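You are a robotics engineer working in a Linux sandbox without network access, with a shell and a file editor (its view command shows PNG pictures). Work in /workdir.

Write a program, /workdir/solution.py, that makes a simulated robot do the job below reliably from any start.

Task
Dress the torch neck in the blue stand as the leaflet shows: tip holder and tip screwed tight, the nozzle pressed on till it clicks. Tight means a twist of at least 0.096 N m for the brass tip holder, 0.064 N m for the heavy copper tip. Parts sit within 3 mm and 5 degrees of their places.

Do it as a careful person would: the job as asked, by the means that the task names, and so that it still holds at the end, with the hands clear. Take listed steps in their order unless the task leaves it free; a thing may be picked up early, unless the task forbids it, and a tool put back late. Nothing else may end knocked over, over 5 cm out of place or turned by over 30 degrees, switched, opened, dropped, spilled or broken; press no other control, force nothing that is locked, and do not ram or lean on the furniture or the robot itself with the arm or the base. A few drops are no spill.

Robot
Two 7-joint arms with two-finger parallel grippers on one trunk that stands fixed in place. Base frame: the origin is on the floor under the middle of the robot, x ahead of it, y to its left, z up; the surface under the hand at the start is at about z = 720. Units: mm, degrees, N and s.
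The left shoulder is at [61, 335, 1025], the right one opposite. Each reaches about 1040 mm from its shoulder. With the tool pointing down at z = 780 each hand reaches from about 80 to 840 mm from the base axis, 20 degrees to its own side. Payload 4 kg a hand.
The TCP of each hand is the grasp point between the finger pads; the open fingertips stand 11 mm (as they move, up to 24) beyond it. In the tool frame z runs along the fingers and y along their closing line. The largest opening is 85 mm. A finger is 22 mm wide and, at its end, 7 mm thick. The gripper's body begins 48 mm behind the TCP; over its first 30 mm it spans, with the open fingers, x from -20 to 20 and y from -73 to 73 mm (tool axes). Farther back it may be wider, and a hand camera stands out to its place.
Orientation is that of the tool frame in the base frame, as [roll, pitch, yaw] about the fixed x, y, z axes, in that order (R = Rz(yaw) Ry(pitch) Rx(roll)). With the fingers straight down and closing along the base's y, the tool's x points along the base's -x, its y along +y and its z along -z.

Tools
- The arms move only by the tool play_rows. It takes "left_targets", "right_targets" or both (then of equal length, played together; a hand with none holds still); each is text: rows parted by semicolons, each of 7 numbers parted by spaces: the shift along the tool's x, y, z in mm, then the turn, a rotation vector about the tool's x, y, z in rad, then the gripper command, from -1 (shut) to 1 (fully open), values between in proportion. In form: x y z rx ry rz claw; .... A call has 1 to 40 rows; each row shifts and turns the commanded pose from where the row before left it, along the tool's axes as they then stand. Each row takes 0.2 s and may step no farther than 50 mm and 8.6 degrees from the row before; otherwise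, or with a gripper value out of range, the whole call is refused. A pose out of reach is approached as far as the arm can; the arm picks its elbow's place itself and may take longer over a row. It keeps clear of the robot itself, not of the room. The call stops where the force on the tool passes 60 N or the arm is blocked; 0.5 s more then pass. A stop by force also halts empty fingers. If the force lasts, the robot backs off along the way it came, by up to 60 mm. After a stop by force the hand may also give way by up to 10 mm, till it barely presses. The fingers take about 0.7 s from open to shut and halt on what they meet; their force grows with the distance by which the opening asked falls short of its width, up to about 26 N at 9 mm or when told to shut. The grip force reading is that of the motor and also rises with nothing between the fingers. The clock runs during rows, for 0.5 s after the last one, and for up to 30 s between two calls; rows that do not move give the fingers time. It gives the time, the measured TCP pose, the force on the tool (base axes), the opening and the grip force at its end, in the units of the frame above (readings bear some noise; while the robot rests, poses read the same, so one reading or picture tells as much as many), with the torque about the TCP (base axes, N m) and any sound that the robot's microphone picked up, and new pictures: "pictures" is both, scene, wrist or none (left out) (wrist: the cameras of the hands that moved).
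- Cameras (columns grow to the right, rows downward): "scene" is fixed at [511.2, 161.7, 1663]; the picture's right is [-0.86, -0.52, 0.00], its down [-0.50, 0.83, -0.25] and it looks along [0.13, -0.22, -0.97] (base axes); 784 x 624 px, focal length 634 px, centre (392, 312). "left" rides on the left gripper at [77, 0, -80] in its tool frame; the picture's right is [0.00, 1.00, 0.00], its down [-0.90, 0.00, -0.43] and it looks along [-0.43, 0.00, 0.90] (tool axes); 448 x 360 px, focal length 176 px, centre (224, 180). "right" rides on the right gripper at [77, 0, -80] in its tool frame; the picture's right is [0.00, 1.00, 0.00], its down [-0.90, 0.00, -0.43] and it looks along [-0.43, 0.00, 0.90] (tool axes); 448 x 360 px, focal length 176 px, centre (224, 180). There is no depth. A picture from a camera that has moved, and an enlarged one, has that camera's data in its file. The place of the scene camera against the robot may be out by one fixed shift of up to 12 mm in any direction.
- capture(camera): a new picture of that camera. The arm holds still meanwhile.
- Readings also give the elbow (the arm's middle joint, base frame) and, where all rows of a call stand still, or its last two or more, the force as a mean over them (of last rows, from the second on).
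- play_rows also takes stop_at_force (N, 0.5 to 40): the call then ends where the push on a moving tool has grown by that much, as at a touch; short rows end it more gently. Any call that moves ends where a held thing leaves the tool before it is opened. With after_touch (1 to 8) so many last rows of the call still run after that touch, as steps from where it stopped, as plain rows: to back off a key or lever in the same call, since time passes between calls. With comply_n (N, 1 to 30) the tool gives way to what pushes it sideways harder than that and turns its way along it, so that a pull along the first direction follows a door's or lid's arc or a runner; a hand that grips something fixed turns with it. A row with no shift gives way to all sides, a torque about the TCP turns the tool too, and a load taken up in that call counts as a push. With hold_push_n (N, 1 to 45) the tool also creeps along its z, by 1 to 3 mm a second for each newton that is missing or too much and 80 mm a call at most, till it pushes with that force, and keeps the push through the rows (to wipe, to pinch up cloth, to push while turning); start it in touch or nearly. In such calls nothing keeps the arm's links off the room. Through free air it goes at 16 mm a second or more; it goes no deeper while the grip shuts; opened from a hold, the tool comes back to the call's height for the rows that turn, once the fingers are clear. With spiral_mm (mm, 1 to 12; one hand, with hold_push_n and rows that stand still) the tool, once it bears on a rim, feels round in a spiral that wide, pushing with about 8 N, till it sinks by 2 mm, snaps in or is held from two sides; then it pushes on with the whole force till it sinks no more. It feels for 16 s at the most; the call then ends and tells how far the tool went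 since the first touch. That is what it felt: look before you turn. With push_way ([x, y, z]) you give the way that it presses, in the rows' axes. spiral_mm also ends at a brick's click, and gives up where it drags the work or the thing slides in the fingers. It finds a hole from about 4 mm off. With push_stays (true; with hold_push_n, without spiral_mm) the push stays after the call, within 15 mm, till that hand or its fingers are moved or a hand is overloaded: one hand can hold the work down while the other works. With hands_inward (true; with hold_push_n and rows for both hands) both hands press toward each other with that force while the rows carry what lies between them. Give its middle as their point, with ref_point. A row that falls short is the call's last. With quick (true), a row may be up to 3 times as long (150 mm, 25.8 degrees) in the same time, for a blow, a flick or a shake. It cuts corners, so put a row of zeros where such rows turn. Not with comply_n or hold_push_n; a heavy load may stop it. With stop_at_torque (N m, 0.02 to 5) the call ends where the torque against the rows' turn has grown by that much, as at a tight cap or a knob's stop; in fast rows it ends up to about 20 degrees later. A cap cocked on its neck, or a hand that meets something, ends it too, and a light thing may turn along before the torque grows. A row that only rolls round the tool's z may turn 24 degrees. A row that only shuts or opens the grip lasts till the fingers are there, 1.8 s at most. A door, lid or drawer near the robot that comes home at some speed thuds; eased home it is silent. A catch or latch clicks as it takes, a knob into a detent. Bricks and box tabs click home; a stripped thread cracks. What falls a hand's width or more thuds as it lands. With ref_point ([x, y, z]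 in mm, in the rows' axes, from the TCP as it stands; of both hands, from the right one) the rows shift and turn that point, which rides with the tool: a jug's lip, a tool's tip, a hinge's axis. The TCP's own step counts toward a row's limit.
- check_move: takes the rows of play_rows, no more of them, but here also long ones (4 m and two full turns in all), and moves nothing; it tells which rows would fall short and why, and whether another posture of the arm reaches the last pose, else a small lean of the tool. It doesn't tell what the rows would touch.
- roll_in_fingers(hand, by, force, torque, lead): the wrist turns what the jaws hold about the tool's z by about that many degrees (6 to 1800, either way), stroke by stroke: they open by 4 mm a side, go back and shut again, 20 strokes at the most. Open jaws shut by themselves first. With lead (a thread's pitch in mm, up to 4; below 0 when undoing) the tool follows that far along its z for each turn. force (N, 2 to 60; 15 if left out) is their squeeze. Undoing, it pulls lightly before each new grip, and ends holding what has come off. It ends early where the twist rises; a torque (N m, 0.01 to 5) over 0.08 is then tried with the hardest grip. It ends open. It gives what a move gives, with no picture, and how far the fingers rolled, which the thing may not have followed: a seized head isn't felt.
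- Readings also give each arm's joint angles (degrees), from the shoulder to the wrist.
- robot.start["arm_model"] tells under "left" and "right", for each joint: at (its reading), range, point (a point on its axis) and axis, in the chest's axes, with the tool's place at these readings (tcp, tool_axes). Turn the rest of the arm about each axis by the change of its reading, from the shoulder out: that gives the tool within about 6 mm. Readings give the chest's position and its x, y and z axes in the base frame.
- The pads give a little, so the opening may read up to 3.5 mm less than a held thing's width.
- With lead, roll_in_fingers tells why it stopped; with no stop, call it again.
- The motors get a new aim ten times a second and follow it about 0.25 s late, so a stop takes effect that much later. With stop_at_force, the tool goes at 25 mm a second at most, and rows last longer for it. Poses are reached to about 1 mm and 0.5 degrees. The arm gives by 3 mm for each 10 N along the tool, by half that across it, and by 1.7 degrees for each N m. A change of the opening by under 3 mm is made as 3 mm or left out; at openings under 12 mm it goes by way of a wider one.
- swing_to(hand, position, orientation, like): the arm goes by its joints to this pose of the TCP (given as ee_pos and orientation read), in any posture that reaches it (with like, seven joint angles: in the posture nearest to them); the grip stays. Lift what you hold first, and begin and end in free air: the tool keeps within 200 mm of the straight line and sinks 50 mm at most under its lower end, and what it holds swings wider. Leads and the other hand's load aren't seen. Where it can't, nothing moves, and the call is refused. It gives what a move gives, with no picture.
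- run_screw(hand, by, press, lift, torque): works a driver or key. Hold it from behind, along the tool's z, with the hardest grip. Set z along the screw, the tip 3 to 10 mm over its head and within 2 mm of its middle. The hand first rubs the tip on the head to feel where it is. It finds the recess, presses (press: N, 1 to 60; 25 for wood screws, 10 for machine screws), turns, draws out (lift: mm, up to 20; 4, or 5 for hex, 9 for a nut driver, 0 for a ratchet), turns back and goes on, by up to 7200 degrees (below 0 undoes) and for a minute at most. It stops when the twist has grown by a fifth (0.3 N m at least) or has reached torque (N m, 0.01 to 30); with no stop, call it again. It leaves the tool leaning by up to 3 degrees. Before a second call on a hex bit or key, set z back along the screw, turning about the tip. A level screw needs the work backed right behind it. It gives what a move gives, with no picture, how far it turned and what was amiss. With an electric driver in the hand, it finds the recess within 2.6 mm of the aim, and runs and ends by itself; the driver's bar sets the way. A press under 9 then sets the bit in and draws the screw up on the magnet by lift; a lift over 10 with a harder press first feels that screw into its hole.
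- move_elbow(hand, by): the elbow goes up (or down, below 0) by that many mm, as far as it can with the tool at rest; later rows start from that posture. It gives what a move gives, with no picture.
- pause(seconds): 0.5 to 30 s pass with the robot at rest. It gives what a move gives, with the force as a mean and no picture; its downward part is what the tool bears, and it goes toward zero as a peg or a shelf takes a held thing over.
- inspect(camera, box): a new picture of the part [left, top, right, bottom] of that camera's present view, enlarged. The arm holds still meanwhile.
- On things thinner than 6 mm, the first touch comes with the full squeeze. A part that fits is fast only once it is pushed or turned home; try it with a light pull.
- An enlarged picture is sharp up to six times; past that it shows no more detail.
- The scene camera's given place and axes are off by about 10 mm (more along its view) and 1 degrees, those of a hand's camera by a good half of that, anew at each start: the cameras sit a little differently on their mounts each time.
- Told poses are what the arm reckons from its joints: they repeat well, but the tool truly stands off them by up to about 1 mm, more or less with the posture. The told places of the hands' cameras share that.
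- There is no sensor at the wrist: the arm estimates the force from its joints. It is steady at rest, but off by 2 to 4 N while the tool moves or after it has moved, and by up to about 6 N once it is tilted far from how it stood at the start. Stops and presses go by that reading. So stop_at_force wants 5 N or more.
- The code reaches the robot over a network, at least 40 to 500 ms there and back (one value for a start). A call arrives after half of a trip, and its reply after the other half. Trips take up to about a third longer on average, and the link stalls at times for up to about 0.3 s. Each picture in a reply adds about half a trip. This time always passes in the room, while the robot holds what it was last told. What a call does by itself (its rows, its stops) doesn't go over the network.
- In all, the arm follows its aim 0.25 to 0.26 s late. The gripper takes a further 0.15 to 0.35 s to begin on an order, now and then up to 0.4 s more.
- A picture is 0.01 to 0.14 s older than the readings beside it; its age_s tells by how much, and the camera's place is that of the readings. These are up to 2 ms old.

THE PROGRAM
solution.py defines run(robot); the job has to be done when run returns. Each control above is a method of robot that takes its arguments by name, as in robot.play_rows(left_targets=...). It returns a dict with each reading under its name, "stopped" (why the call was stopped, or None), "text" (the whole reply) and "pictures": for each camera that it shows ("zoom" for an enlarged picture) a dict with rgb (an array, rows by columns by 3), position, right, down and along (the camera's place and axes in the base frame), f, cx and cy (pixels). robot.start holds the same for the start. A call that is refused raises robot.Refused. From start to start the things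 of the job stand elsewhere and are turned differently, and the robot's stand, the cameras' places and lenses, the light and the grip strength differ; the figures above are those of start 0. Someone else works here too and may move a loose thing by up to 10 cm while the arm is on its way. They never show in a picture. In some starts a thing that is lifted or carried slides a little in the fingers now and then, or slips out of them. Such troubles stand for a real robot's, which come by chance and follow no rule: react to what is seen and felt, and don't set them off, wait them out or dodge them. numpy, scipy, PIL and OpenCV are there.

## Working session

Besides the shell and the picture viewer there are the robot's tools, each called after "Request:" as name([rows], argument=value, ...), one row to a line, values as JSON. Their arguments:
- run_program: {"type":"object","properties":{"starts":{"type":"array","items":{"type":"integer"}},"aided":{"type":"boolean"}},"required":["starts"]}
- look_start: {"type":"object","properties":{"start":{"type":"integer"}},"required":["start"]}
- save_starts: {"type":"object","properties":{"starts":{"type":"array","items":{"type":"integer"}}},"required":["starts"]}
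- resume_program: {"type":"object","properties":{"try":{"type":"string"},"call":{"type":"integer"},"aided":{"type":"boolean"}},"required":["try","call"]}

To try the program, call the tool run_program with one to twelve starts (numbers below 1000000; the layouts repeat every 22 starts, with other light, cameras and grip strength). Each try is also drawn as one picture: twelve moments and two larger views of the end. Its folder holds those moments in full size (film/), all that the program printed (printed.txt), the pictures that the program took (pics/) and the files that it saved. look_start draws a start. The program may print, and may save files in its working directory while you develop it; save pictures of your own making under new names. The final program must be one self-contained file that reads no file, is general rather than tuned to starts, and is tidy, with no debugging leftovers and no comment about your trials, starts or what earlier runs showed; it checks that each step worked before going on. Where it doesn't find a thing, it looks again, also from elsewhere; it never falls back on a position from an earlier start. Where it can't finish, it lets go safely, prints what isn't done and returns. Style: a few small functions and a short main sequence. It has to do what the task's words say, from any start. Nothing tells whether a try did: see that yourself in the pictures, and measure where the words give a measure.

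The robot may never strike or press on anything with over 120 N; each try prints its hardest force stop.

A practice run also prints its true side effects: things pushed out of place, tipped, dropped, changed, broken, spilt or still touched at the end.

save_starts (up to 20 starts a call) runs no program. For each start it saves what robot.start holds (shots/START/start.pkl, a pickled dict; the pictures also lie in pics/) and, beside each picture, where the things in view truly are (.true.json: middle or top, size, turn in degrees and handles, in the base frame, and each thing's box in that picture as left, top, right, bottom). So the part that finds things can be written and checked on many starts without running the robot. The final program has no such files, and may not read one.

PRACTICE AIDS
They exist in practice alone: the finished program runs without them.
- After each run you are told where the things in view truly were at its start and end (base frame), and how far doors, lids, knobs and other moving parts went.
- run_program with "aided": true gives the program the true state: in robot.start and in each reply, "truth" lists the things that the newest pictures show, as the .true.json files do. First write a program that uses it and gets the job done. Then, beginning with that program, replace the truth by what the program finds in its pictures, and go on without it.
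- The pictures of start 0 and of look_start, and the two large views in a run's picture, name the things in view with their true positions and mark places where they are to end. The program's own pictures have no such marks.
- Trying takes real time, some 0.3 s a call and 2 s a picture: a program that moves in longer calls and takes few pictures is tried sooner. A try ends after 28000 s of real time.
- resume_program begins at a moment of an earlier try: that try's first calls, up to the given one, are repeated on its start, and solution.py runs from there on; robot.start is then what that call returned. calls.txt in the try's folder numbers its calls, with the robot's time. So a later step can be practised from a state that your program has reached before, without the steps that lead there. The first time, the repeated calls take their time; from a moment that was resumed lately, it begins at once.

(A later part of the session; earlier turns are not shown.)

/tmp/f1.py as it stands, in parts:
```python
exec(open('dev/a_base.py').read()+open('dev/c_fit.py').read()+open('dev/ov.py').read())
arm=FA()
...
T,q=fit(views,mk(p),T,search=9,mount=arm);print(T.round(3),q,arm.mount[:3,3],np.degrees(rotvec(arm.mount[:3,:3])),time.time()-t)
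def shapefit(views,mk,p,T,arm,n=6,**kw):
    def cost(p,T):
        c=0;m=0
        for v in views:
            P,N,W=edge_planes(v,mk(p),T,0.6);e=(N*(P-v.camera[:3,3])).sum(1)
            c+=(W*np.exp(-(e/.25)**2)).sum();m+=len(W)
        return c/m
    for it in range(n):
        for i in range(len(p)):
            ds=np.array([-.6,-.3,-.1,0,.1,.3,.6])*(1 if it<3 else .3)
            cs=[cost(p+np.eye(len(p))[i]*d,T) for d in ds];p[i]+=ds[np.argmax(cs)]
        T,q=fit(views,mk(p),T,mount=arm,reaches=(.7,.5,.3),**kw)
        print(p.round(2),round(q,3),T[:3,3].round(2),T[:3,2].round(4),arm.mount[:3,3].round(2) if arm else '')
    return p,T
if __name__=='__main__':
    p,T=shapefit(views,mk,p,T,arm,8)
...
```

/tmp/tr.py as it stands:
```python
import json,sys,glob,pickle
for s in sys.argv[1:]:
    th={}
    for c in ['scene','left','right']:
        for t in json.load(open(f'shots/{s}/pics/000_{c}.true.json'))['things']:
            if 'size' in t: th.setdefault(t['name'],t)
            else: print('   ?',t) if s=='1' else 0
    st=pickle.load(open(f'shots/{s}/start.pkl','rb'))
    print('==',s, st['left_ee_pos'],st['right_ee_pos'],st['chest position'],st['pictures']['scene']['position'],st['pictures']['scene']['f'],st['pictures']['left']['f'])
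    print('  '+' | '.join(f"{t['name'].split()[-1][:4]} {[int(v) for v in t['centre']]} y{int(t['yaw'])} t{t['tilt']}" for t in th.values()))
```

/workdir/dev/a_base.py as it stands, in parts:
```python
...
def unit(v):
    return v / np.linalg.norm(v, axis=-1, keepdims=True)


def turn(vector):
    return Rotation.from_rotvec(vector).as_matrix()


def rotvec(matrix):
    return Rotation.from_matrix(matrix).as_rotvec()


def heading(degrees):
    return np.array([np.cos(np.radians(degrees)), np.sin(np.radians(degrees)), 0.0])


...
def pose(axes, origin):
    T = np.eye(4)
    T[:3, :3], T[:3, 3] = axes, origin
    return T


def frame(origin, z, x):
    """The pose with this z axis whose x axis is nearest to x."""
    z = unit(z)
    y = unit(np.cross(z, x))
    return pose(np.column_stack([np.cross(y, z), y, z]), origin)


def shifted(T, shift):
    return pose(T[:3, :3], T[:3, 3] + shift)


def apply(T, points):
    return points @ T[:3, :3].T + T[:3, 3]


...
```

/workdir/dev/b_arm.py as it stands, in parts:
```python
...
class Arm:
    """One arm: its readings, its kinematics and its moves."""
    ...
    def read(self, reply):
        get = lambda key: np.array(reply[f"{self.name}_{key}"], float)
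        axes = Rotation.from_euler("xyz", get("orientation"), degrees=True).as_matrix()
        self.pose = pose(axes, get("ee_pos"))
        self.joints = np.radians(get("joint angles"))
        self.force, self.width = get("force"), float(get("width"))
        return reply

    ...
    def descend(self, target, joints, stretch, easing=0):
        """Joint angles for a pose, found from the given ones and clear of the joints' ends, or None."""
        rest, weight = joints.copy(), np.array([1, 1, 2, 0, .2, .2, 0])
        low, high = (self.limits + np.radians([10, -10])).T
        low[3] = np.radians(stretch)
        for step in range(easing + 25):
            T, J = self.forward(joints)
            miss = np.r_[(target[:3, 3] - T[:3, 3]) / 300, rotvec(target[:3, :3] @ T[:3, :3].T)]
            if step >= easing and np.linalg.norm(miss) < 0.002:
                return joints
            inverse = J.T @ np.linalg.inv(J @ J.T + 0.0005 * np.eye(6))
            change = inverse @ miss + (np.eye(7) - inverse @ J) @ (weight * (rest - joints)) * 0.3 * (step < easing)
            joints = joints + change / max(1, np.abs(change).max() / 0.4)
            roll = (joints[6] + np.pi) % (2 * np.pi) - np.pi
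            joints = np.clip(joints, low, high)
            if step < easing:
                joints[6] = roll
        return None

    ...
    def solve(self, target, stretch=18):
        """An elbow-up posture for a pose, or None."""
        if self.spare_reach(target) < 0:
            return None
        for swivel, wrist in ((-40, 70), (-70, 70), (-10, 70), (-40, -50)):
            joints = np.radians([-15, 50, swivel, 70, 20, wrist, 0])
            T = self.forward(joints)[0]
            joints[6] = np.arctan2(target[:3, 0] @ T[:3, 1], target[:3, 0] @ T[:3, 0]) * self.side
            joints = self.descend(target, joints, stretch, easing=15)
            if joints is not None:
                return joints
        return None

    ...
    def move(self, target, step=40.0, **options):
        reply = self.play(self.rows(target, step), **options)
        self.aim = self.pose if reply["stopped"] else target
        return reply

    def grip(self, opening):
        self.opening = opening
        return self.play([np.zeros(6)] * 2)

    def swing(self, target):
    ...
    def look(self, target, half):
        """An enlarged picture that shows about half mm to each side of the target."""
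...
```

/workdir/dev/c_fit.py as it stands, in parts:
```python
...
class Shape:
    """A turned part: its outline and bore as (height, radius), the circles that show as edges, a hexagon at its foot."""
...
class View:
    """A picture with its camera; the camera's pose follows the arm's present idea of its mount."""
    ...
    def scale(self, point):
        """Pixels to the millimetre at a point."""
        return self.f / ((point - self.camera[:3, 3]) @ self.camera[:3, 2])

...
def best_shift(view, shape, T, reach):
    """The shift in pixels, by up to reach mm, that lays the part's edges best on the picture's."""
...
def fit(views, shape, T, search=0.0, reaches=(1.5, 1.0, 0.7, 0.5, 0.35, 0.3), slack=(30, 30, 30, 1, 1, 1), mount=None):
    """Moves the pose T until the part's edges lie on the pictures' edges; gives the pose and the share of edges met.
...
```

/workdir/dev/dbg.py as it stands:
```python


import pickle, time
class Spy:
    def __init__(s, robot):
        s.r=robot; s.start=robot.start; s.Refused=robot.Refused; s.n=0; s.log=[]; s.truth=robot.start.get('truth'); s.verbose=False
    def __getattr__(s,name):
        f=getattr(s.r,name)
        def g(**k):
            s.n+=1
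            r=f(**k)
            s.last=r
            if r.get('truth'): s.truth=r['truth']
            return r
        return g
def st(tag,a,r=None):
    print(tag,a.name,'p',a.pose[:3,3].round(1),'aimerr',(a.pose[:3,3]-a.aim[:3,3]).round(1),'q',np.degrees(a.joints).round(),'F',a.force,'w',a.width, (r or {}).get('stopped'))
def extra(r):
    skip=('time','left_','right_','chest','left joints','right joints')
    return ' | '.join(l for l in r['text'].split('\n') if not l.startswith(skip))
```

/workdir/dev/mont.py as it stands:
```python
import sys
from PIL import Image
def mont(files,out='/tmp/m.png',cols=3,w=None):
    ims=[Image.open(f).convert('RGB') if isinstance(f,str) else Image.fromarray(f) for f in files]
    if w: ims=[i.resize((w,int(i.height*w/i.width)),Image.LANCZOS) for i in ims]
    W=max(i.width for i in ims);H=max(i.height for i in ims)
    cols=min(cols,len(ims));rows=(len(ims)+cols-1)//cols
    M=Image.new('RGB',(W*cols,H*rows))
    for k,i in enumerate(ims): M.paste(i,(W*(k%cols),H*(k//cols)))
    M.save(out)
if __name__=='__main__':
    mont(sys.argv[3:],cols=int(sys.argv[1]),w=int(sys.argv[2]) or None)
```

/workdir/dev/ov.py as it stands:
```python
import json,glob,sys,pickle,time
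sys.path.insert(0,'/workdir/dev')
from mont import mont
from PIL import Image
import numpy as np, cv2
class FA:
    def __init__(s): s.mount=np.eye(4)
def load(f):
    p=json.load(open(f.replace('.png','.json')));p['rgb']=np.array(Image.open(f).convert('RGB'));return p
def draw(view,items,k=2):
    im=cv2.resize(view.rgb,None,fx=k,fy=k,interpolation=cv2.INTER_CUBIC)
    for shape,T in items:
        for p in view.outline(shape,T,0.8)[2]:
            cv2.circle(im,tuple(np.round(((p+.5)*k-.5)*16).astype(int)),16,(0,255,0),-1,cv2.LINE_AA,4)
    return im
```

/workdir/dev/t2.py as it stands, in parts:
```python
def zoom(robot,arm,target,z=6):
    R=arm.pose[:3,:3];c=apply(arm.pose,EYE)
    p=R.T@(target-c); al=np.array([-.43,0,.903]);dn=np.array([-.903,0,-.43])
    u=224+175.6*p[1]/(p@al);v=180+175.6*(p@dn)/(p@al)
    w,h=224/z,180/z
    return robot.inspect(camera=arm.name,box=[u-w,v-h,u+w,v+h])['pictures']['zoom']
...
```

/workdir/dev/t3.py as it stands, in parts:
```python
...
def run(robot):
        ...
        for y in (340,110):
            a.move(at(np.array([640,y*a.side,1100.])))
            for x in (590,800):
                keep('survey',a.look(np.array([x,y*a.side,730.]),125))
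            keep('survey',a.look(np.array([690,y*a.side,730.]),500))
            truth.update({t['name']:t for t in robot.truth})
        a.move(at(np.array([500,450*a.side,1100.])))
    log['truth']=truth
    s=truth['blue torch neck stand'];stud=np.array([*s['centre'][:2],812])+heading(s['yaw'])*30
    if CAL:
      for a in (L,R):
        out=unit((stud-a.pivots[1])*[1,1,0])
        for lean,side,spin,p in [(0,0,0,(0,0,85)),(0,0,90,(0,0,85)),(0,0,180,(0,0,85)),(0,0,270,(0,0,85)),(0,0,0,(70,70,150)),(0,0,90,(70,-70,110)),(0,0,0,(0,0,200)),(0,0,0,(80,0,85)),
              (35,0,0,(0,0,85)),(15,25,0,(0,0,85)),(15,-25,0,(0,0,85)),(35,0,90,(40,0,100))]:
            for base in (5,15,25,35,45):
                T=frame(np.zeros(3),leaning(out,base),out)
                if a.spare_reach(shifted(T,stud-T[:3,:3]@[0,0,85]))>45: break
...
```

View /tmp/m.png

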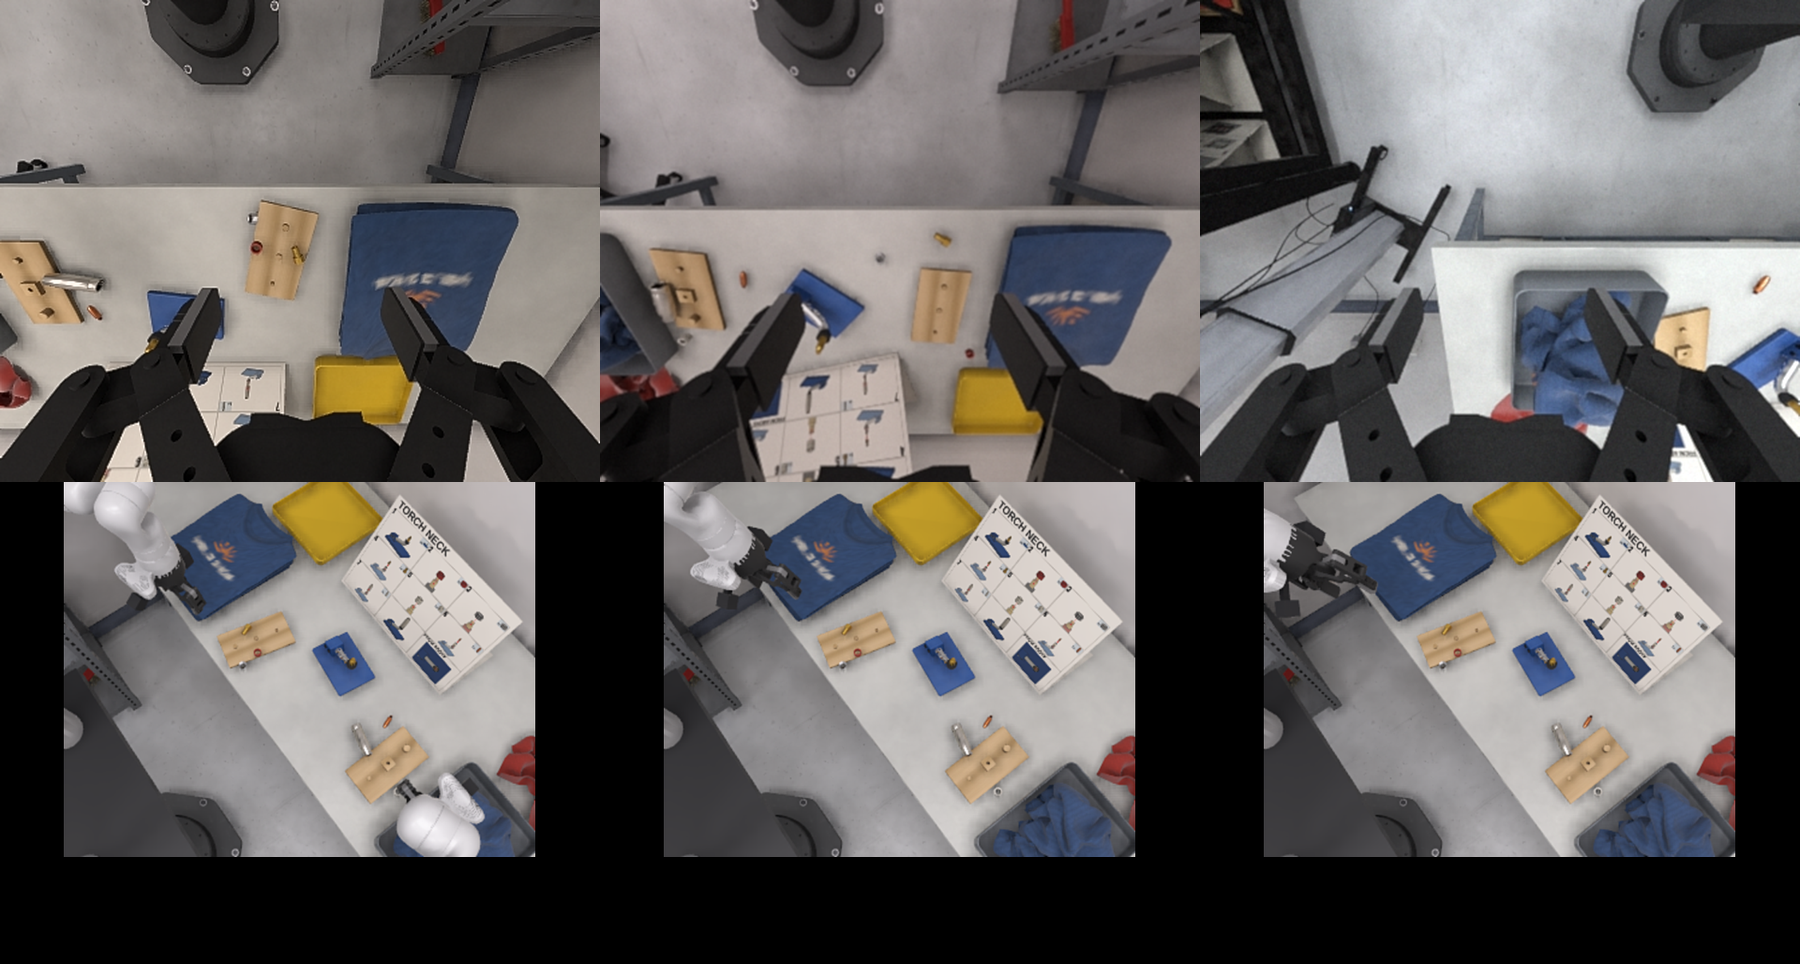

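```bash
cd /workdir; cat > /tmp/a.py <<'E'
import pickle,numpy as np
for s in range(12):
    st=pickle.load(open(f'shots/{s}/start.pkl','rb'))
    print(s,*[f"{np.round(st[h+'_joint angles']).astype(int).tolist()} {np.round(st[h+'_elbow']).astype(int).tolist()} {np.round(st[h+'_orientation']).astype(int).tolist()}" for h in ('left','right')])
for s in (0,11):
  log=pickle.load(open(f'runs/006_start{s}/log.pkl','rb'))
  for p in log['survey'][::3]: print(p['hand'],p['tool'][:3,3].round(),np.degrees(p['q']).round(),p['extra'])
E
python3 /tmp/a.py; cat runs/006_start{0,11}/printed.txt; head -8 runs/006_start8/calls.txt
```

```text
0 [6, 20, -31, 82, 10, 81, 142] [201, 321, 1421] [180, 0, -180] [-22, 33, -61, 84, 29, 80, 139] [267, -423, 1379] [-180, 0, 180]
1 [-5, 15, -37, 87, 9, 80, 148] [166, 346, 1432] [180, 0, 180] [30, 35, 53, 81, -28, 78, -156] [277, -214, 1366] [-180, 0, -180]
2 [30, 34, 64, 86, -31, 80, -144] [273, 218, 1371] [-180, 0, 180] [9, 23, -32, 82, 12, 78, 139] [221, -312, 1413] [-180, 0, 180]
3 [-36, 31, -70, 90, 29, 80, 144] [224, 463, 1389] [-180, 0, -180] [-3, 20, -41, 84, 13, 81, 142] [197, -343, 1423] [180, 0, 180]
4 [-30, 27, -60, 89, 24, 78, 149] [215, 431, 1403] [180, 0, -180] [-9, 33, -46, 82, 24, 75, 142] [279, -372, 1382] [180, 0, -180]
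5 [-38, 27, -68, 89, 26, 81, 148] [202, 453, 1401] [-180, 0, -180] [-15, 24, 27, 78, -11, 80, -138] [226, -381, 1408] [-180, 0, 180]
6 [29, 28, 47, 86, -21, 74, -160] [243, 238, 1392] [180, 0, 180] [5, 35, -36, 73, 20, 78, 140] [297, -318, 1372] [-180, 0, 180]
7 [-3, 19, -21, 80, 7, 83, 162] [194, 342, 1424] [-180, 0, 180] [-19, 34, -57, 86, 29, 75, 139] [273, -413, 1378] [180, 0, 180]
8 [133, -48, 80, 96, 47, 93, 126] [280, 547, 1310] [180, 0, 180] [13, 36, -26, 71, 15, 77, 142] [298, -281, 1368] [180, 0, 180]
9 [-29, 41, -74, 90, 40, 80, 131] [292, 470, 1347] [180, 0, 180] [-10, 31, -47, 78, 22, 80, 143] [267, -372, 1389] [-180, 0, 180]
10 [12, 21, -28, 78, 10, 83, 141] [209, 305, 1418] [180, 0, -180] [-31, 33, -60, 82, 29, 82, 150] [249, -452, 1380] [180, 0, -180]
11 [-5, 31, -40, 79, 20, 77, 144] [270, 354, 1389] [180, 0, -180] [-52, 25, -3, 86, 1, 69, -131] [167, -474, 1406] [-180, 0, -180]
left [ 587.  331. 1007.] [-23.  25. -34.  89.  19.  56. -14.] None
left [ 582.  101. 1006.] [  9.  31. -31.  78.  27.  64. -43.] None
right [ 586. -340. 1003.] [-28.  27. -40.  89.  23.  56. -17.] None
right [ 586. -110. 1002.] [  5.  33. -37.  78.  31.  64. -46.] None
left [ 586.  325. 1004.] [-23.  26. -35.  89.  19.  56. -10.] None
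left [562.  97. 999.] [  9.  30. -32.  82.  27.  62. -40.] None
right [ 586. -340. 1003.] [-29.  27. -41.  89.  24.  57. -18.] None
right [ 587. -110. 1003.] [  5.  33. -36.  78.  31.  65. -46.] None
1 2.9 s swing_to
2 11.8 s swing_to
3 12.8 s play_rows
4 13.0 s inspect
5 13.4 s inspect
6 13.9 s inspect
7 15.2 s play_rows
8 15.4 s inspect
```

Request:
save_starts(starts=[22,30,33,52,27,49])

```text
shots/22: start.pkl, pics/000_scene.true.json, pics/000_right.true.json, pics/000_left.true.json
shots/30: start.pkl, pics/000_scene.true.json, pics/000_right.true.json, pics/000_left.true.json
shots/33: start.pkl, pics/000_scene.true.json, pics/000_right.true.json, pics/000_left.true.json
shots/52: start.pkl, pics/000_scene.true.json, pics/000_right.true.json, pics/000_left.true.json
shots/27: start.pkl, pics/000_scene.true.json, pics/000_right.true.json, pics/000_left.true.json
shots/49: start.pkl, pics/000_scene.true.json, pics/000_right.true.json, pics/000_left.true.json
```

```bash
cd /workdir; python3 /tmp/tr.py 22 30 52 33 27 49; cat > /tmp/a.py <<'E'
import pickle,numpy as np
for s in (22,30,52,33,27,49):
    st=pickle.load(open(f'shots/{s}/start.pkl','rb'))
    print(s,*[f"{np.round(st[h+'_joint angles']).astype(int).tolist()} {np.round(st[h+'_elbow']).astype(int).tolist()}" for h in ('left','right')], st['pictures']['left']['f'],st['pictures']['left']['rgb'].shape)
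E
python3 /tmp/a.py
```

```text
== 22 [519.0, 159.5, 987.8] [489.5, -237.1, 1003.2] [-0.1, -0.0, 1024.8] [ 478.   118.5 1670.3] 625.9 175.6
  stan [615, -71, 774] y36 t0 | insu [572, 68, 726] y-129 t0 | spri [660, 49, 725] y-152 t0 | diff [590, -386, 728] y157 t0 | hold [650, 135, 740] y-5 t96 | tip [519, -343, 726] y-24 t90 | nozz [667, -236, 745] y-145 t90 | boar [680, 155, 729] y-86 t0 | boar [665, -284, 734] y-83 t0 | t-sh [677, 417, 749] y-89 t0 | tray [660, -550, 750] y180 t0
== 30 [493.4, 330.7, 975.8] [528.7, -125.2, 1015.4] [0.1, 0.1, 1024.8] [ 471.3 -204.9 1674.2] 719.2 175.6
  stan [734, 58, 774] y-98 t0 | insu [568, 216, 738] y-65 t0 | spri [517, 212, 731] y49 t53 | diff [631, -282, 728] y-180 t0 | hold [582, 288, 740] y-161 t96 | tip [727, -133, 726] y-162 t90 | nozz [640, -132, 739] y140 t82 | boar [590, 254, 729] y-103 t0 | boar [655, -215, 734] y-90 t0 | t-sh [677, 517, 749] y-89 t0 | tray [660, -450, 750] y180 t0
== 52 [511.6, 363.0, 1054.0] [520.7, -154.1, 995.6] [-0.1, -0.1, 1024.8] [ 465.7  228.5 1674.4] 823.8 175.6
  stan [734, 58, 774] y-98 t0 | insu [568, 216, 738] y-65 t0 | spri [517, 212, 731] y49 t53 | diff [631, -282, 728] y-180 t0 | hold [582, 288, 740] y-161 t96 | tip [727, -133, 726] y-162 t90 | nozz [640, -132, 739] y140 t82 | boar [655, -215, 734] y-90 t0 | boar [590, 254, 729] y-103 t0 | t-sh [677, 517, 749] y-89 t0 | tray [660, -450, 750] y180 t0
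== 33 [442.7, 125.1, 1074.6] [482.8, -249.5, 1059.8] [-0.0, -0.0, 1024.9] [ 494.2 -131.5 1682.9] 755.0 175.6
  stan [727, -127, 774] y-29 t0 | insu [620, 195, 726] y-102 t0 | spri [645, 156, 725] y-6 t0 | diff [767, -293, 740] y10 t0 | hold [771, 105, 728] y-161 t96 | tip [535, -230, 726] y170 t90 | nozz [716, -415, 733] y-93 t90 | boar [691, -324, 734] y-73 t0 | boar [649, 54, 729] y-95 t0
== 27 [424.0, 340.5, 1064.4] [441.5, -128.0, 1040.7] [-0.1, -0.0, 1024.7] [ 446.2   20.  1765.5] 836.1 175.6
  stan [719, 120, 774] y50 t0 | insu [864, 449, 726] y35 t180 | spri [608, 247, 725] y-86 t0 | diff [814, -198, 728] y102 t0 | hold [567, 362, 728] y-121 t96 | tip [657, -25, 726] y167 t90 | nozz [698, -182, 745] y76 t90 | boar [686, -139, 734] y-96 t0
== 49 [532.7, 372.8, 977.2] [525.3, -135.8, 1007.6] [0.1, 0.0, 1024.8] [ 312.7   68.5 1727.3] 781.6 175.6
  stan [719, 120, 774] y50 t0 | insu [864, 449, 726] y35 t180 | spri [608, 247, 725] y-86 t0 | diff [814, -198, 728] y102 t0 | hold [567, 362, 728] y-121 t96 | tip [657, -25, 726] y167 t90 | nozz [698, -182, 745] y76 t90 | boar [728, 367, 729] y-95 t0 | boar [686, -139, 734] y-96 t0 | t-sh [727, 617, 749] y-89 t0 | tray [710, -350, 750] y180 t0
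22 [-4, 33, -41, 81, 22, 74, 142] [285, 353, 1380] [-25, 32, -60, 89, 28, 76, 142] [251, -429, 1386] 175.6 (360, 448, 3)
30 [-34, 30, -52, 93, 25, 70, 157] [224, 451, 1393] [2, 34, -39, 72, 21, 81, 141] [294, -329, 1374] 175.6 (360, 448, 3)
52 [36, 29, 66, 82, -26, 85, -151] [234, 216, 1391] [-3, 33, -41, 79, 22, 76, 142] [285, -350, 1380] 175.6 (360, 448, 3)
33 [7, 20, -31, 80, 10, 83, 143] [199, 320, 1422] [-29, 29, -64, 82, 26, 85, 145] [229, -434, 1396] 175.6 (360, 448, 3)
27 [119, -41, 76, 96, 40, 94, 136] [200, 561, 1348] [2, 22, -38, 85, 13, 78, 140] [212, -332, 1417] 175.6 (360, 448, 3)
49 [33, 37, 66, 88, -34, 78, -144] [282, 196, 1356] [0, 34, -40, 75, 21, 78, 141] [290, -337, 1377] 175.6 (360, 448, 3)
```

```bash
cd /workdir; cat > /tmp/f2.py <<'E'
__name__='x'
exec(open('dev/a_base.py').read()+open('dev/c_fit.py').read()+open('dev/ov.py').read())
src=open('/tmp/f1.py').read();exec(src[src.index('def shapefit'):src.index('if __name__')])
def mk(p):
    rc,hc,rs,hs,rt,rtop,ht,hch=p
    return Shape([(-hc,rc),(0,rc),(0.01,rs),(hs,rs),(hs+1.4,rt),(ht-hch,rt),(ht,rtop)],[(0,rc),(0,rs),(ht,rtop),(ht-hch,rt)])
for s,h in ((0,'left'),(0,'right'),(11,'left'),(11,'right'),(8,'right')):
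    log=pickle.load(open(f'runs/006_start{s}/log.pkl','rb'))
    arm=FA();views=[View(p,arm) for p in log[h]]
    t=log['truth']['blue torch neck stand']
    T=pose(np.eye(3),np.array([*t['centre'][:2],796])+heading(t['yaw'])*30);print(s,h,T[:3,3].round(1),len(views))
    p=np.array([13.5,8,7,22.5,4.95,3.8,33,2.5])
    T,q=fit(views,mk(p),T,search=10,mount=arm)
    T,q=fit(views,mk(p),T,search=2,mount=arm)
    if s==0: p,T=shapefit(views,mk,p,T,arm,4)
    print(round(q,2),T[:3,3].round(2),T[:3,2].round(4),arm.mount[:3,3].round(2),np.degrees(rotvec(arm.mount[:3,:3])).round(2))
    print('  per view shifts',[ (best_shift(v,mk(p),T,2)/v.scale(T[:3,3])).round(1).tolist() for v in views])
E
python3 /tmp/f2.py
```

```text
0 left [639.3 -53.4 796. ] 12
[13.5   7.4   7.   23.1   4.95  3.9  32.4   3.1 ] 0.809 [639.37 -53.24 797.35] [-0.0045  0.0021  1.    ] [2.27 1.15 2.48]
[13.5   6.8   7.   23.4   4.95  3.9  32.1   3.1 ] 0.822 [639.36 -53.24 797.4 ] [-0.0025  0.0013  1.    ] [2.31 1.04 2.54]
[13.5   6.5   7.   23.4   4.95  3.9  31.8   2.8 ] 0.826 [639.36 -53.24 797.4 ] [-2.2e-03  4.0e-04  1.0e+00] [2.33 0.98 2.58]
[13.5   6.47  7.03 23.31  4.95  3.99 31.62  2.8 ] 0.83 [639.37 -53.24 797.39] [-1.8e-03  3.0e-04  1.0e+00] [2.32 0.89 2.65]
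0.74 [639.37 -53.24 797.39] [-1.8e-03  3.0e-04  1.0e+00] [2.32 0.89 2.65] [-0.59  0.09 -0.01]
  per view shifts [[-0.1, -0.1], [0.2, -0.1], [-0.1, 0.5], [-0.1, 0.2], [0.2, 0.2], [0.1, 0.1], [0.1, -0.3], [-0.1, -0.1], [0.5, -0.1], [-0.1, -0.4], [-0.1, 0.2], [0.1, -0.2]]
0 right [639.3 -53.4 796. ] 12
[13.5   7.4   7.   22.8   4.95  3.9  32.4   2.6 ] 0.717 [639.97 -54.34 796.29] [-3.6e-03 -4.0e-04  1.0e+00] [ 0.48 -4.09 -2.86]
[13.5   6.8   7.   22.9   4.95  4.   31.8   2.7 ] 0.782 [639.98 -54.37 796.47] [-1.9e-03  2.0e-04  1.0e+00] [ 0.44 -4.2  -2.81]
[13.5   6.2   7.   23.5   4.95  4.   31.5   2.6 ] 0.792 [639.97 -54.37 796.55] [-9.e-04  2.e-04  1.e+00] [ 0.46 -4.23 -2.79]
[13.47  6.11  7.03 23.53  4.92  4.   31.41  2.6 ] 0.785 [639.97 -54.38 796.73] [-1.e-03  3.e-04  1.e+00] [ 0.44 -4.24 -2.87]
0.67 [639.97 -54.38 796.73] [-1.e-03  3.e-04  1.e+00] [ 0.44 -4.24 -2.87] [-0.35 -0.21 -0.18]
  per view shifts [[-0.0, -0.0], [-0.0, -0.0], [-0.0, -0.0], [-0.0, 0.3], [-0.1, -0.1], [-0.1, -0.1], [0.2, -0.3], [-0.1, -0.1], [1.4, -0.3], [0.2, -0.3], [0.5, 0.3], [-0.9, -0.6]]
11 left [ 753.2 -140.5  796. ] 12
0.71 [ 753.68 -139.96  797.77] [-0.0093  0.0053  0.9999] [-1.82 -1.96 -4.66] [-0.09 -0.19 -0.22]
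  per view shifts [[-2.0, -2.0], [-0.3, 0.3], [-0.0, 0.2], [-0.0, -0.0], [-0.0, -0.0], [-0.1, 0.2], [-0.3, 0.2], [-0.0, 0.5], [-0.0, -0.0], [0.3, -0.0], [-1.1, 0.6], [-0.1, -0.1]]
11 right [ 753.2 -140.5  796. ] 12
0.73 [ 753.6  -140.6   797.04] [-0.0153 -0.0046  0.9999] [-2.01  0.18 -7.44] [ 0.37 -0.11  0.06]
  per view shifts [[-0.3, 0.0], [0.0, 0.0], [0.0, -0.3], [0.0, -0.3], [-0.0, -0.0], [0.5, -0.0], [-0.2, -0.2], [0.0, 0.0], [0.0, 0.6], [0.0, 0.0], [0.0, 0.3], [-0.3, -0.1]]
8 right [729.8  28.3 796. ] 12
0.77 [729.78  28.58 797.31] [-0.0032 -0.0044  1.    ] [ 3.04 -5.49  8.21] [ 0.05 -0.63 -0.6 ]
  per view shifts [[-0.1, 0.1], [-0.1, 0.1], [-0.2, 0.1], [0.1, -0.4], [-0.2, 0.2], [-0.2, 0.1], [0.1, 0.1], [-0.2, 0.3], [0.1, 0.4], [-0.4, 0.1], [-0.1, -0.1], [-0.2, 0.0]]
```

```bash
cd /workdir; cat > /tmp/f3.py <<'E'
__name__='x'
exec(open('dev/a_base.py').read()+open('dev/c_fit.py').read()+open('dev/ov.py').read())
src=open('/tmp/f1.py').read();exec(src[src.index('def shapefit'):src.index('if __name__')].replace("print(p.round(2)","it==n-1 and print(p.round(2)"))
L,R=FA(),FA()
L.mount=pose(turn(np.radians([-0.59,0.09,-0.01])),[2.32,0.89,2.65]);R.mount=pose(turn(np.radians([-0.35,-0.21,-0.18])),[0.44,-4.24,-2.87])
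fs=sorted(glob.glob('runs/004_start0/pics/*zoom.png'))
V=[View(load(f),L if i<5 else R) for i,f in enumerate(fs)]
def ring(p):
    r,h,rf,rb,c=p
    return Shape([(0,r),(h,r)],[(0,r),(h,r),(0,rf),(h,rf),(c,rb),(h-c,rb)],[(0,rf),(c,rb),(h-c,rb),(h,rf)])
def holder(p):
    a,hh,r,h,g=p
    return Shape([(0,a),(hh,a),(hh+.01,r),(h,r)],[(h,r),(hh+.01,r),(g,r)],hexagon=hh)
def tip(p):
    r0,z1,rt,z2,r,z3,r4,h=p
    return Shape([(0,r0),(z1,rt),(z2,rt),(z2+.01,r),(z3,r),(h,r4)],[(0,r0),(z2+.01,r),(h,r4)])
def noz(p):
    r,z1,r1,z2,r2,h,rb=p
    return Shape([(0,r),(z1,r),(z1+.01,r1),(z2,r1),(h,r2)],[(0,r),(0,rb),(z1,r),(h,r2)],[(0,rb),(z2,rb),(h,r2-1.5)])
def lying(c,az,tilt,L): 
    d=heading(az)*np.sin(np.radians(tilt))+Z*np.cos(np.radians(tilt));return frame(np.array(c,float)-d*L/2,d,Z)
out=[]
for name,vs,mk,p,T in [('holder',V[0:2],holder,[8.5,13,6,30,21],lying([650,135,740],-5,96,30)),
  ('spring',V[2:3],ring,[10,10,8.5,7.4,1.2],pose(np.eye(3),[660,49,720])),
  ('ins',V[3:5],ring,[10,12,8.4,7.2,1.2],pose(np.eye(3),[572,68,720])),
  ('diff',V[5:7],ring,[9.5,17,7.2,6.2,1.2],pose(np.eye(3),[590,-386,720])),
  ('tip',V[7:9],tip,[3,2.5,4,8.5,6,29,3.7,38],lying([519,-343,726],-24,90,38)),
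  ('noz',V[9:10],noz,[13.5,16,13,55,9,84,10.5],lying([667,-236,745],-36,90,84))]:
    p=np.array(p,float);print(name)
    sl=(3,3,.3,.2,.2,.2) if len(vs)==1 else (9,9,3,.3,.3,.3)
    T,q=fit(vs,mk(p),T,search=4,slack=sl)
    p,T=shapefit(vs,mk,p,T,None,7,slack=(3,3,.03,.2,.2,.2) if len(vs)==1 else sl)
    out+=[draw(v,[(mk(p),T)]) for v in vs]
mont([o[:,120:780] for o in out],cols=4,w=480)
E
python3 /tmp/f3.py
```

```text
holder
[ 8.5  12.03  6.2  29.81 20.04] 0.923 [634.65 136.58 741.95] [ 0.9904 -0.095  -0.0999] 
spring
[9.47 9.87 8.21 7.2  1.1 ] 0.895 [659.42  49.11 719.97] [-0.0097 -0.0026  0.9999] 
ins
[10.   11.84  8.27  7.37  1.06] 0.857 [572.47  67.71 719.79] [2.000e-04 4.240e-02 9.991e-01] 
diff
[ 9.59 17.    7.2   6.17  1.07] 0.687 [ 589.66 -387.85  718.72] [-0.007   0.0239  0.9997] 
tip
[ 2.8   2.93  3.86  8.34  5.93 30.35  3.35 38.43] 0.947 [ 501.11 -336.39  724.84] [ 0.912  -0.4102  0.0039] 
noz
[13.73 14.81 12.97 55.66  8.77 83.59  9.93] 0.642 [ 633.93 -211.5   744.97] [ 0.7894 -0.6138  0.0148] 
```

View /tmp/m.png

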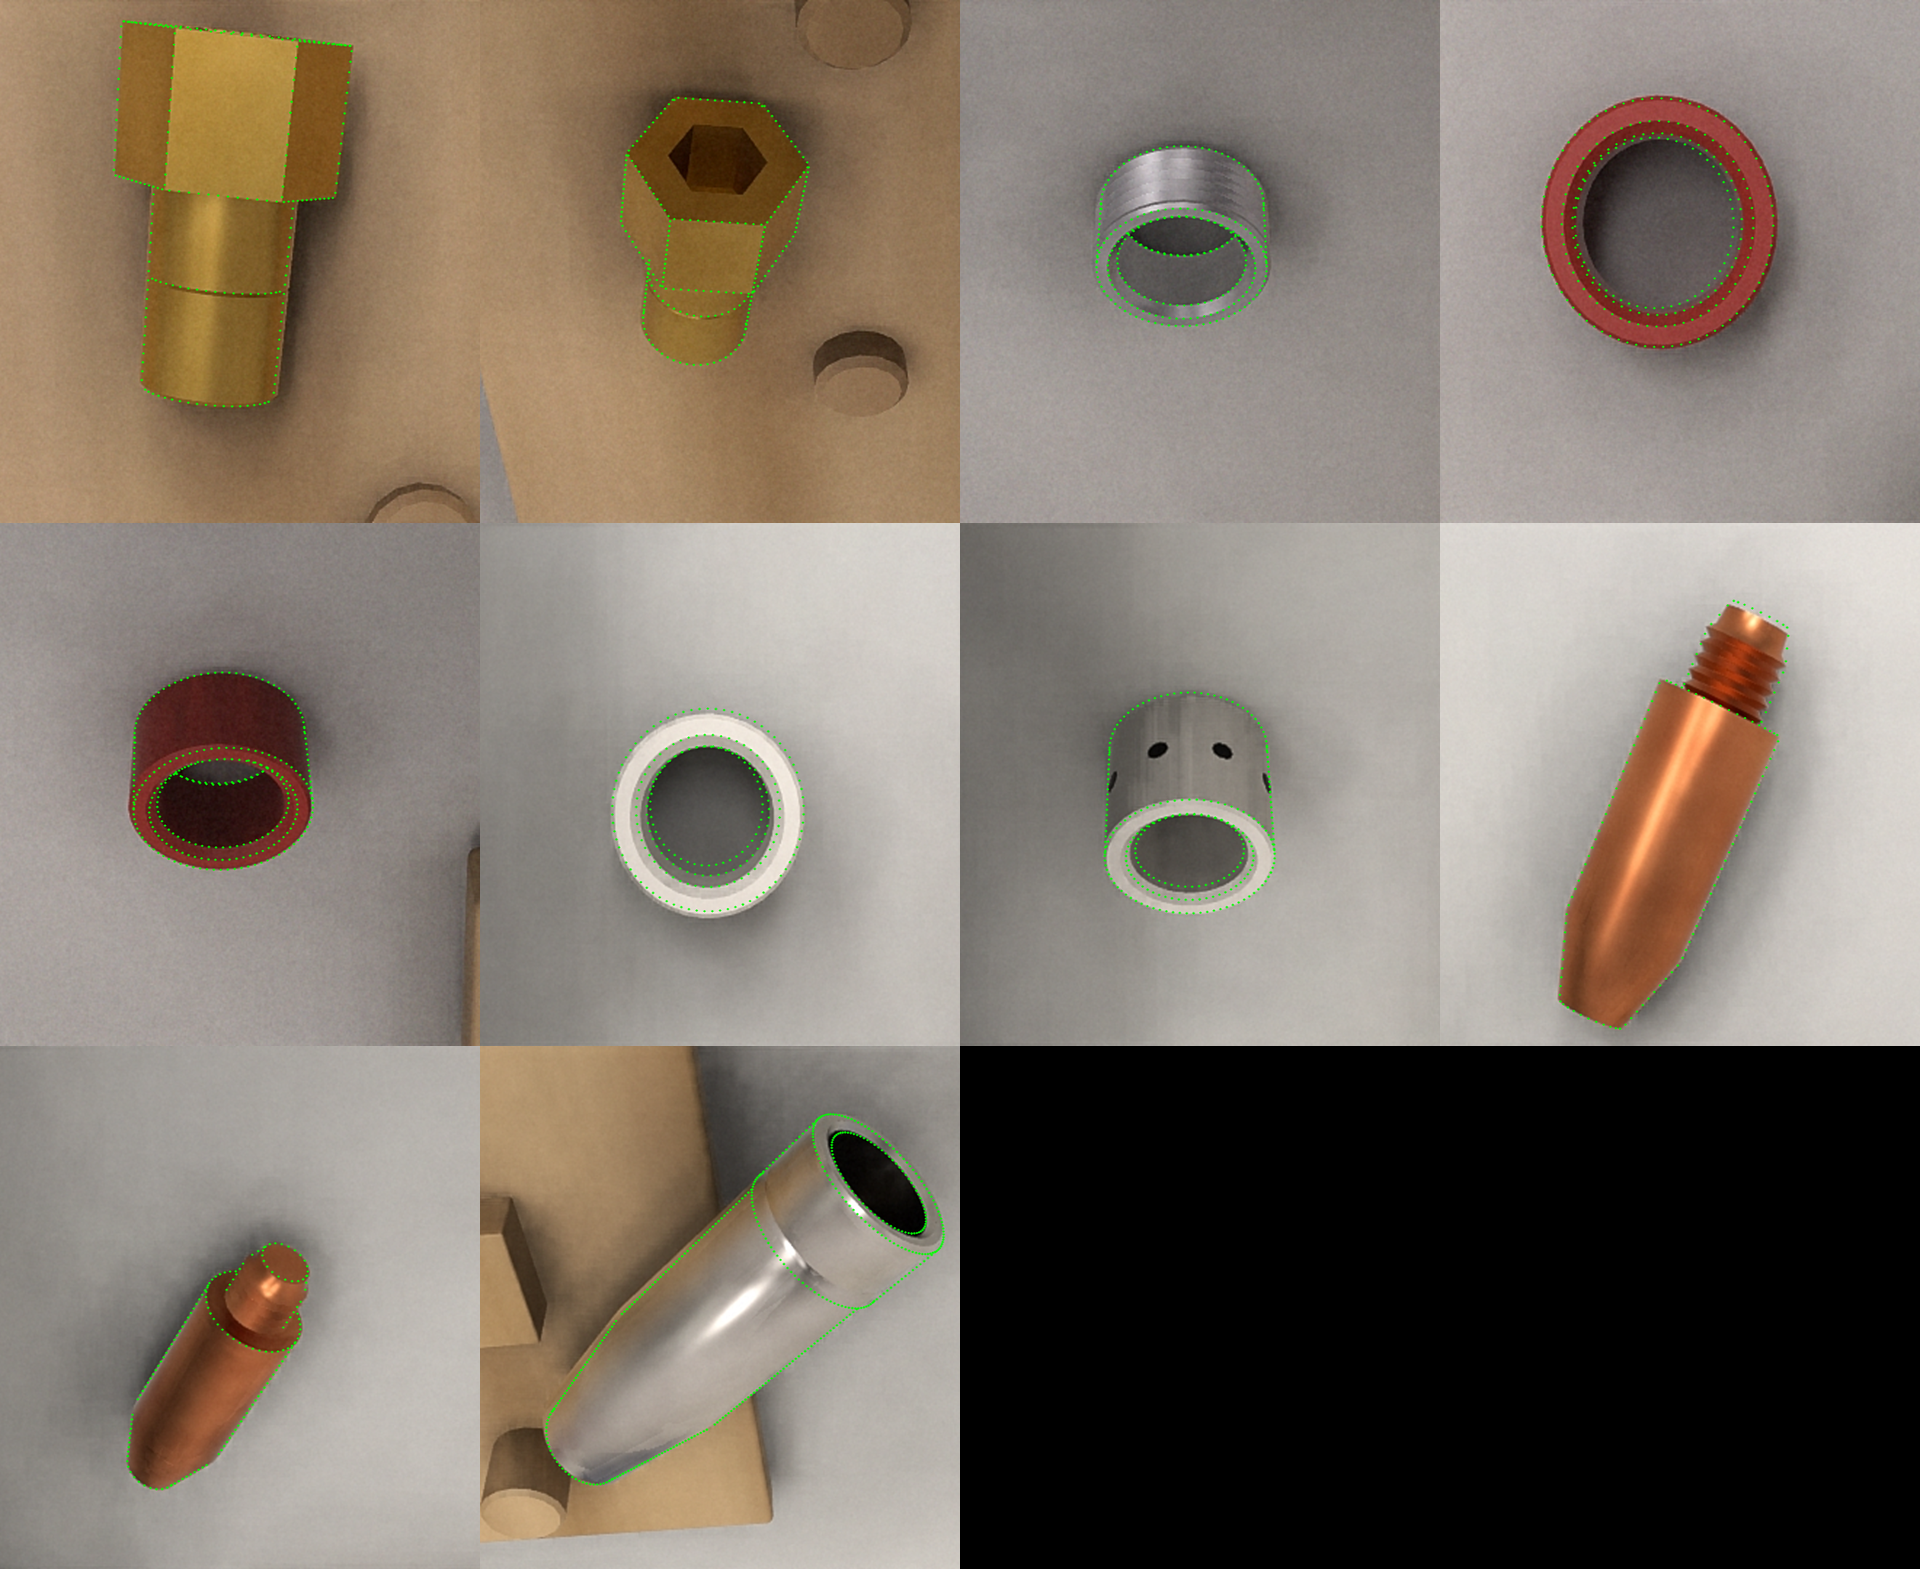

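```bash
cd /workdir; df -h . | tail -1; cat > dev/d_parts.py <<'E'


def ring(radius, height, bore):
    inside = [(0, bore + 1), (1, bore), (height - 1, bore), (height, bore + 1)]
    outside = [(0, radius), (height, radius)]
    return Shape(outside, outside + inside, inside)


STUD = Shape([(-6, 13.5), (0, 13.5), (0.01, 7), (22, 7), (23.4, 4.95), (29, 4.95), (31.6, 4)],
             [(0, 13.5), (0, 7), (29, 4.95), (31.6, 4)])
SHAPES = {
    "insulator": ring(10, 12, 7.3),
    "spring": ring(9.6, 10, 7.3),
    "holder": Shape([(0, 8.5), (12, 8.5), (12.01, 6.2), (30, 6.2)], [(12.01, 6.2), (20, 6.2), (30, 6.2)], hexagon=12),
    "diffuser": ring(9.5, 17, 6.4),
    "tip": Shape([(0, 2.8), (2.8, 3.9), (8, 3.9), (8.01, 6), (30, 6), (38, 3.4)], [(0, 2.8), (8.01, 6), (38, 3.4)]),
    "nozzle": Shape([(0, 13.5), (15, 13.5), (15.01, 13), (56, 13), (84, 8.8)], [(0, 13.5), (1, 10), (15, 13.5), (84, 8.8)],
                    [(0, 11), (1, 10), (56, 10), (84, 7.3)]),
}
E
python3 - <<'E'
s=open('dev/b_arm.py').read()
s=s.replace("((-40, 70), (-70, 70), (-10, 70), (-40, -50))","((0, 70), (-35, 70), (35, 70), (0, -50))")
s=s.replace('''            if step >= easing and np.linalg.norm(miss) < 0.002:''','''            if step > easing and np.linalg.norm(miss) < 0.002:''')
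s=s.replace('''    def grip(''','''    def settle(self, target, step=40.0):
        """Moves, then takes up what the joints' friction left over."""
        reply = self.move(target, step)
        for _ in range(3):
            miss = target[:3, 3] - self.pose[:3, 3]
            if np.linalg.norm(miss) > 0.4:
                reply = self.move(shifted(self.aim, miss))
        return reply

    def grip(''')
open('dev/b_arm.py','w').write(s)
E
cat > dev/x0.py <<'E'
import os
def setup(robot,s=0):
    live=robot.start
    robot=Spy(robot)
    if 'arm_model' not in live or 'left' not in live['pictures']:
        robot.start=pickle.load(open(f'/workdir/shots/{s}/start.pkl','rb'))
    L,R=Arm(robot,'left'),Arm(robot,'right')
    if robot.start is not live:
        r=robot.pause(seconds=.5)
        for a in (L,R): a.read(r);a.aim=a.pose;a.opening=a.width if r[a.name+'_finger_force']<3 else 0
    L.mount=pose(turn(np.radians([-0.59,0.09,-0.01])),[2.32,0.89,2.65]);R.mount=pose(turn(np.radians([-0.35,-0.21,-0.18])),[0.44,-4.24,-2.87])
    return robot,L,R
def reach_of(w): return 24-57*(1-np.sqrt(1-(max(w/2-6,0)/57)**2))
S={'left':np.array([639.37,-53.24,797.4]),'right':np.array([639.97,-54.38,796.7])}
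def park(a): a.swing(frame(np.array([520,330*a.side,1000.]),-Z,X))
def watch(R,h=20):
    z=unit(np.array([.55,.6,-.25]));p=S['right']+Z*h
    R.swing(frame(p-z*110-Z*15,z,Z))
def tr(robot,name):
    for t in robot.truth:
        if name in t['name']: print('  truth',t['name'],t['centre'],t.get('tilt'),t.get('yaw'))
E
cat > dev/t4.py <<'E'
def run(robot):
    print(os.getcwd(),os.path.exists('/workdir/shots/0/start.pkl'))
    robot,L,R=setup(robot)
    watch(R)
    for name,p,h,seat in (('insulator',[572.4,67.7,720],12,0),('spring',[659.4,49.1,720],10,12)):
        G=frame(np.array(p)+Z*(2+24),-Z,X)
        L.swing(shifted(G,Z*60));L.grip(32);L.settle(G);r=L.grip(0);st('grip',L,r)
        L.move(shifted(G,Z*130))
        P=frame(S['left']+Z*(26+seat),-Z,X)
        L.settle(shifted(P,Z*(36-seat)));st('over',L)
        L.look(S['left']+Z*30,25);R.look(S['right']+Z*30,30)
        r=L.move(shifted(P,-Z*1),1.5,stop_at_force=6);st('down',L,r);print(extra(r),L.pose[2,3]-P[2,3])
        L.grip(32);L.move(shifted(P,Z*90));R.look(S['right']+Z*30,30);tr(robot,name)
    o=np.array([634.65,136.58,741.95]);d=np.array([0.9904,-0.095,-0.0999])
    z=unit(-Z+d*(d@Z))
    G=frame(o+d*10-z*17,z,d)
    L.swing(shifted(G,Z*60));L.grip(32);L.settle(G);r=L.grip(0);st('grip',L,r)
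    held=np.linalg.inv(G)@frame(o,d,Z)
    L.move(shifted(G,Z*150))
    v=L.look(apply(L.pose@held,Z*15),25)
    z=heading(-45)
    P=frame(np.zeros(3),z,Z);P=shifted(P,S['left']+Z*32-apply(P@held,np.zeros(3)))
    L.swing(shifted(P,Z*60));L.settle(shifted(P,Z*5));st('over',L)
    L.look(S['left']+Z*40,30);R.look(S['right']+Z*40,30);tr(robot,'holder')
    print(robot.n)
E
cat dev/a_base.py dev/b_arm.py dev/c_fit.py dev/d_parts.py dev/dbg.py dev/x0.py dev/t4.py > solution.py
cat > dev/last.sh <<'E'
d=$(ls -d runs/* | tail -1); echo $d; python3 dev/mont.py ${1:-4} ${2:-0} $(ls $d/pics/*zoom.png | tail -${3:-12})
E
```

```text
/dev/vda        252G  1.6G   80G   2% /
```

Request:
run_program(starts=[0], aided=true)

```text
start 0: the program crashed; ended at 71 s after 43 calls; force stops 0; side effects: neck holder is still touched; picture: runs/008_start0/film.png
truly, at the start (base frame, mm): blue torch neck stand middle [615.0, -71.0, 774.0], turned 36.0 degrees; red neck insulator middle [572.0, 68.0, 726.0], turned -129.0 degrees; steel nozzle spring middle [660.0, 49.0, 725.0], turned -152.0 degrees; white gas diffuser middle [590.0, -386.0, 728.0], turned 157.0 degrees; brass tip holder middle [650.0, 135.0, 740.0], turned -5.0 degrees; heavy copper tip middle [519.0, -343.0, 726.0], turned -24.0 degrees; conical nozzle middle [667.0, -236.0, 745.0], turned -145.0 degrees; small spares board middle [665.0, -284.0, 734.0], turned -83.0 degrees; small parts board middle [680.0, 155.0, 729.0], turned -86.0 degrees
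truly, at the end (base frame, mm): blue torch neck stand middle [615.0, -71.0, 774.0], turned 36.0 degrees; red neck insulator middle [639.0, -53.0, 804.0], turned -130.0 degrees; steel nozzle spring middle [639.0, -53.0, 815.0], turned -154.0 degrees; white gas diffuser middle [590.0, -386.0, 728.0], turned 157.0 degrees; brass tip holder middle [649.0, 135.0, 890.0], turned -1.0 degrees; heavy copper tip middle [519.0, -343.0, 726.0], turned -24.0 degrees; conical nozzle middle [667.0, -236.0, 745.0], turned -145.0 degrees; small parts board middle [680.0, 155.0, 729.0], turned -86.0 degrees; small spares board middle [665.0, -284.0, 734.0], turned -83.0 degrees; folded blue t-shirt middle [677.0, 417.0, 749.0], turned -89.0 degrees; folded blue t-shirt middle [682.0, 422.0, 729.0], turned -91.0 degrees; torch neck leaflet middle [953.0, -165.0, 853.0], turned -107.0 degrees; blue work t-shirt middle [682.0, -542.0, 768.0], its own corners (two of the hem, then the upper outer ends) [[674.0, -448.0, 728.0], [701.0, -553.0, 726.0], [553.0, -462.0, 736.0], [742.0, -473.0, 725.0]], the middle of its top edge [650.0, -653.0, 729.0], 12% lying open; yellow tray middle [985.0, 350.0, 735.0], turned 180.0 degrees; grey laundry tray middle [660.0, -550.0, 750.0], turned 180.0 degrees
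2] aimerr [-0.6  0.4 -0.7] q [ 32.  66.  -8.  31.   7.  84. -35.] F [-0.3 -0.1 -0.2] w 20.0 None
down left p [639.6 -53.2 824. ] aimerr [0.2 0.  1.6] q [ 31.  67.  -7.  34.   7.  79. -36.] F [-0.5 -0.7  3. ] w 20.0 None
 0.6000000000000227
  truth red neck insulator [639.0, -54.0, 804.0] 0 -130.0
grip left p [658.7  49.3 745.8] aimerr [-0.1 -0.  -0.4] q [ 22.  66.  -7.  52.   7.  63. -28.] F [ 0.  -0.7  0.5] w 20.0 None
over left p [639.3 -52.3 859.4] aimerr [-0.5  0.4  0.2] q [ 32.  65.  -6.  31.   5.  84. -35.] F [ 0.3 -1.2  0.7] w 20.0 None
down left p [639.4 -52.7 842.4] aimerr [0. 0. 0.] q [ 32.  66.  -6.  33.   5.  82. -35.] F [-0.1 -1.   0.9] w 20.0 stopped in row 15 (left hand): the force on the tool changed by as much as was asked; the commanded pose now lies on the row's line, as far along as the tool got
stopped in row 15 (left hand): the force on the tool changed by as much as was asked; the commanded pose now lies on the row's line, as far along as the tool got 7.0
  truth steel nozzle spring [639.0, -53.0, 815.0] 0 -154.0
grip left p [646.5 135.7 758.3] aimerr [0.3 0.3 0. ] q [ 15.  63.  -7.  56.   6.  66. -15.] F [-1.7 -1.7  0.4] w 19.6 None
Traceback (most recent call last):
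  File "solution.py", line 438, in run
    L.swing(shifted(P,Z*60));L.settle(shifted(P,Z*5));st('over',L)
    ~~~~~~~^^^^^^^^^^^^^^^^^
  File "solution.py", line 180, in swing
    reply = self.read(self.robot.swing_to(hand=self.name, position=target[:3, 3].tolist(),
                      ~~~~~~~~~~~~~~~~~~~^^^^^^^^^^^^^^^^^^^^^^^^^^^^^^^^^^^^^^^^^^^^^^^^^
  File "solution.py", line 385, in g
    r=f(**k)
Refused: it found no way there; nothing moved
```

```bash
cd /workdir; sh dev/last.sh 5 400
```

```text
runs/008_start0
```

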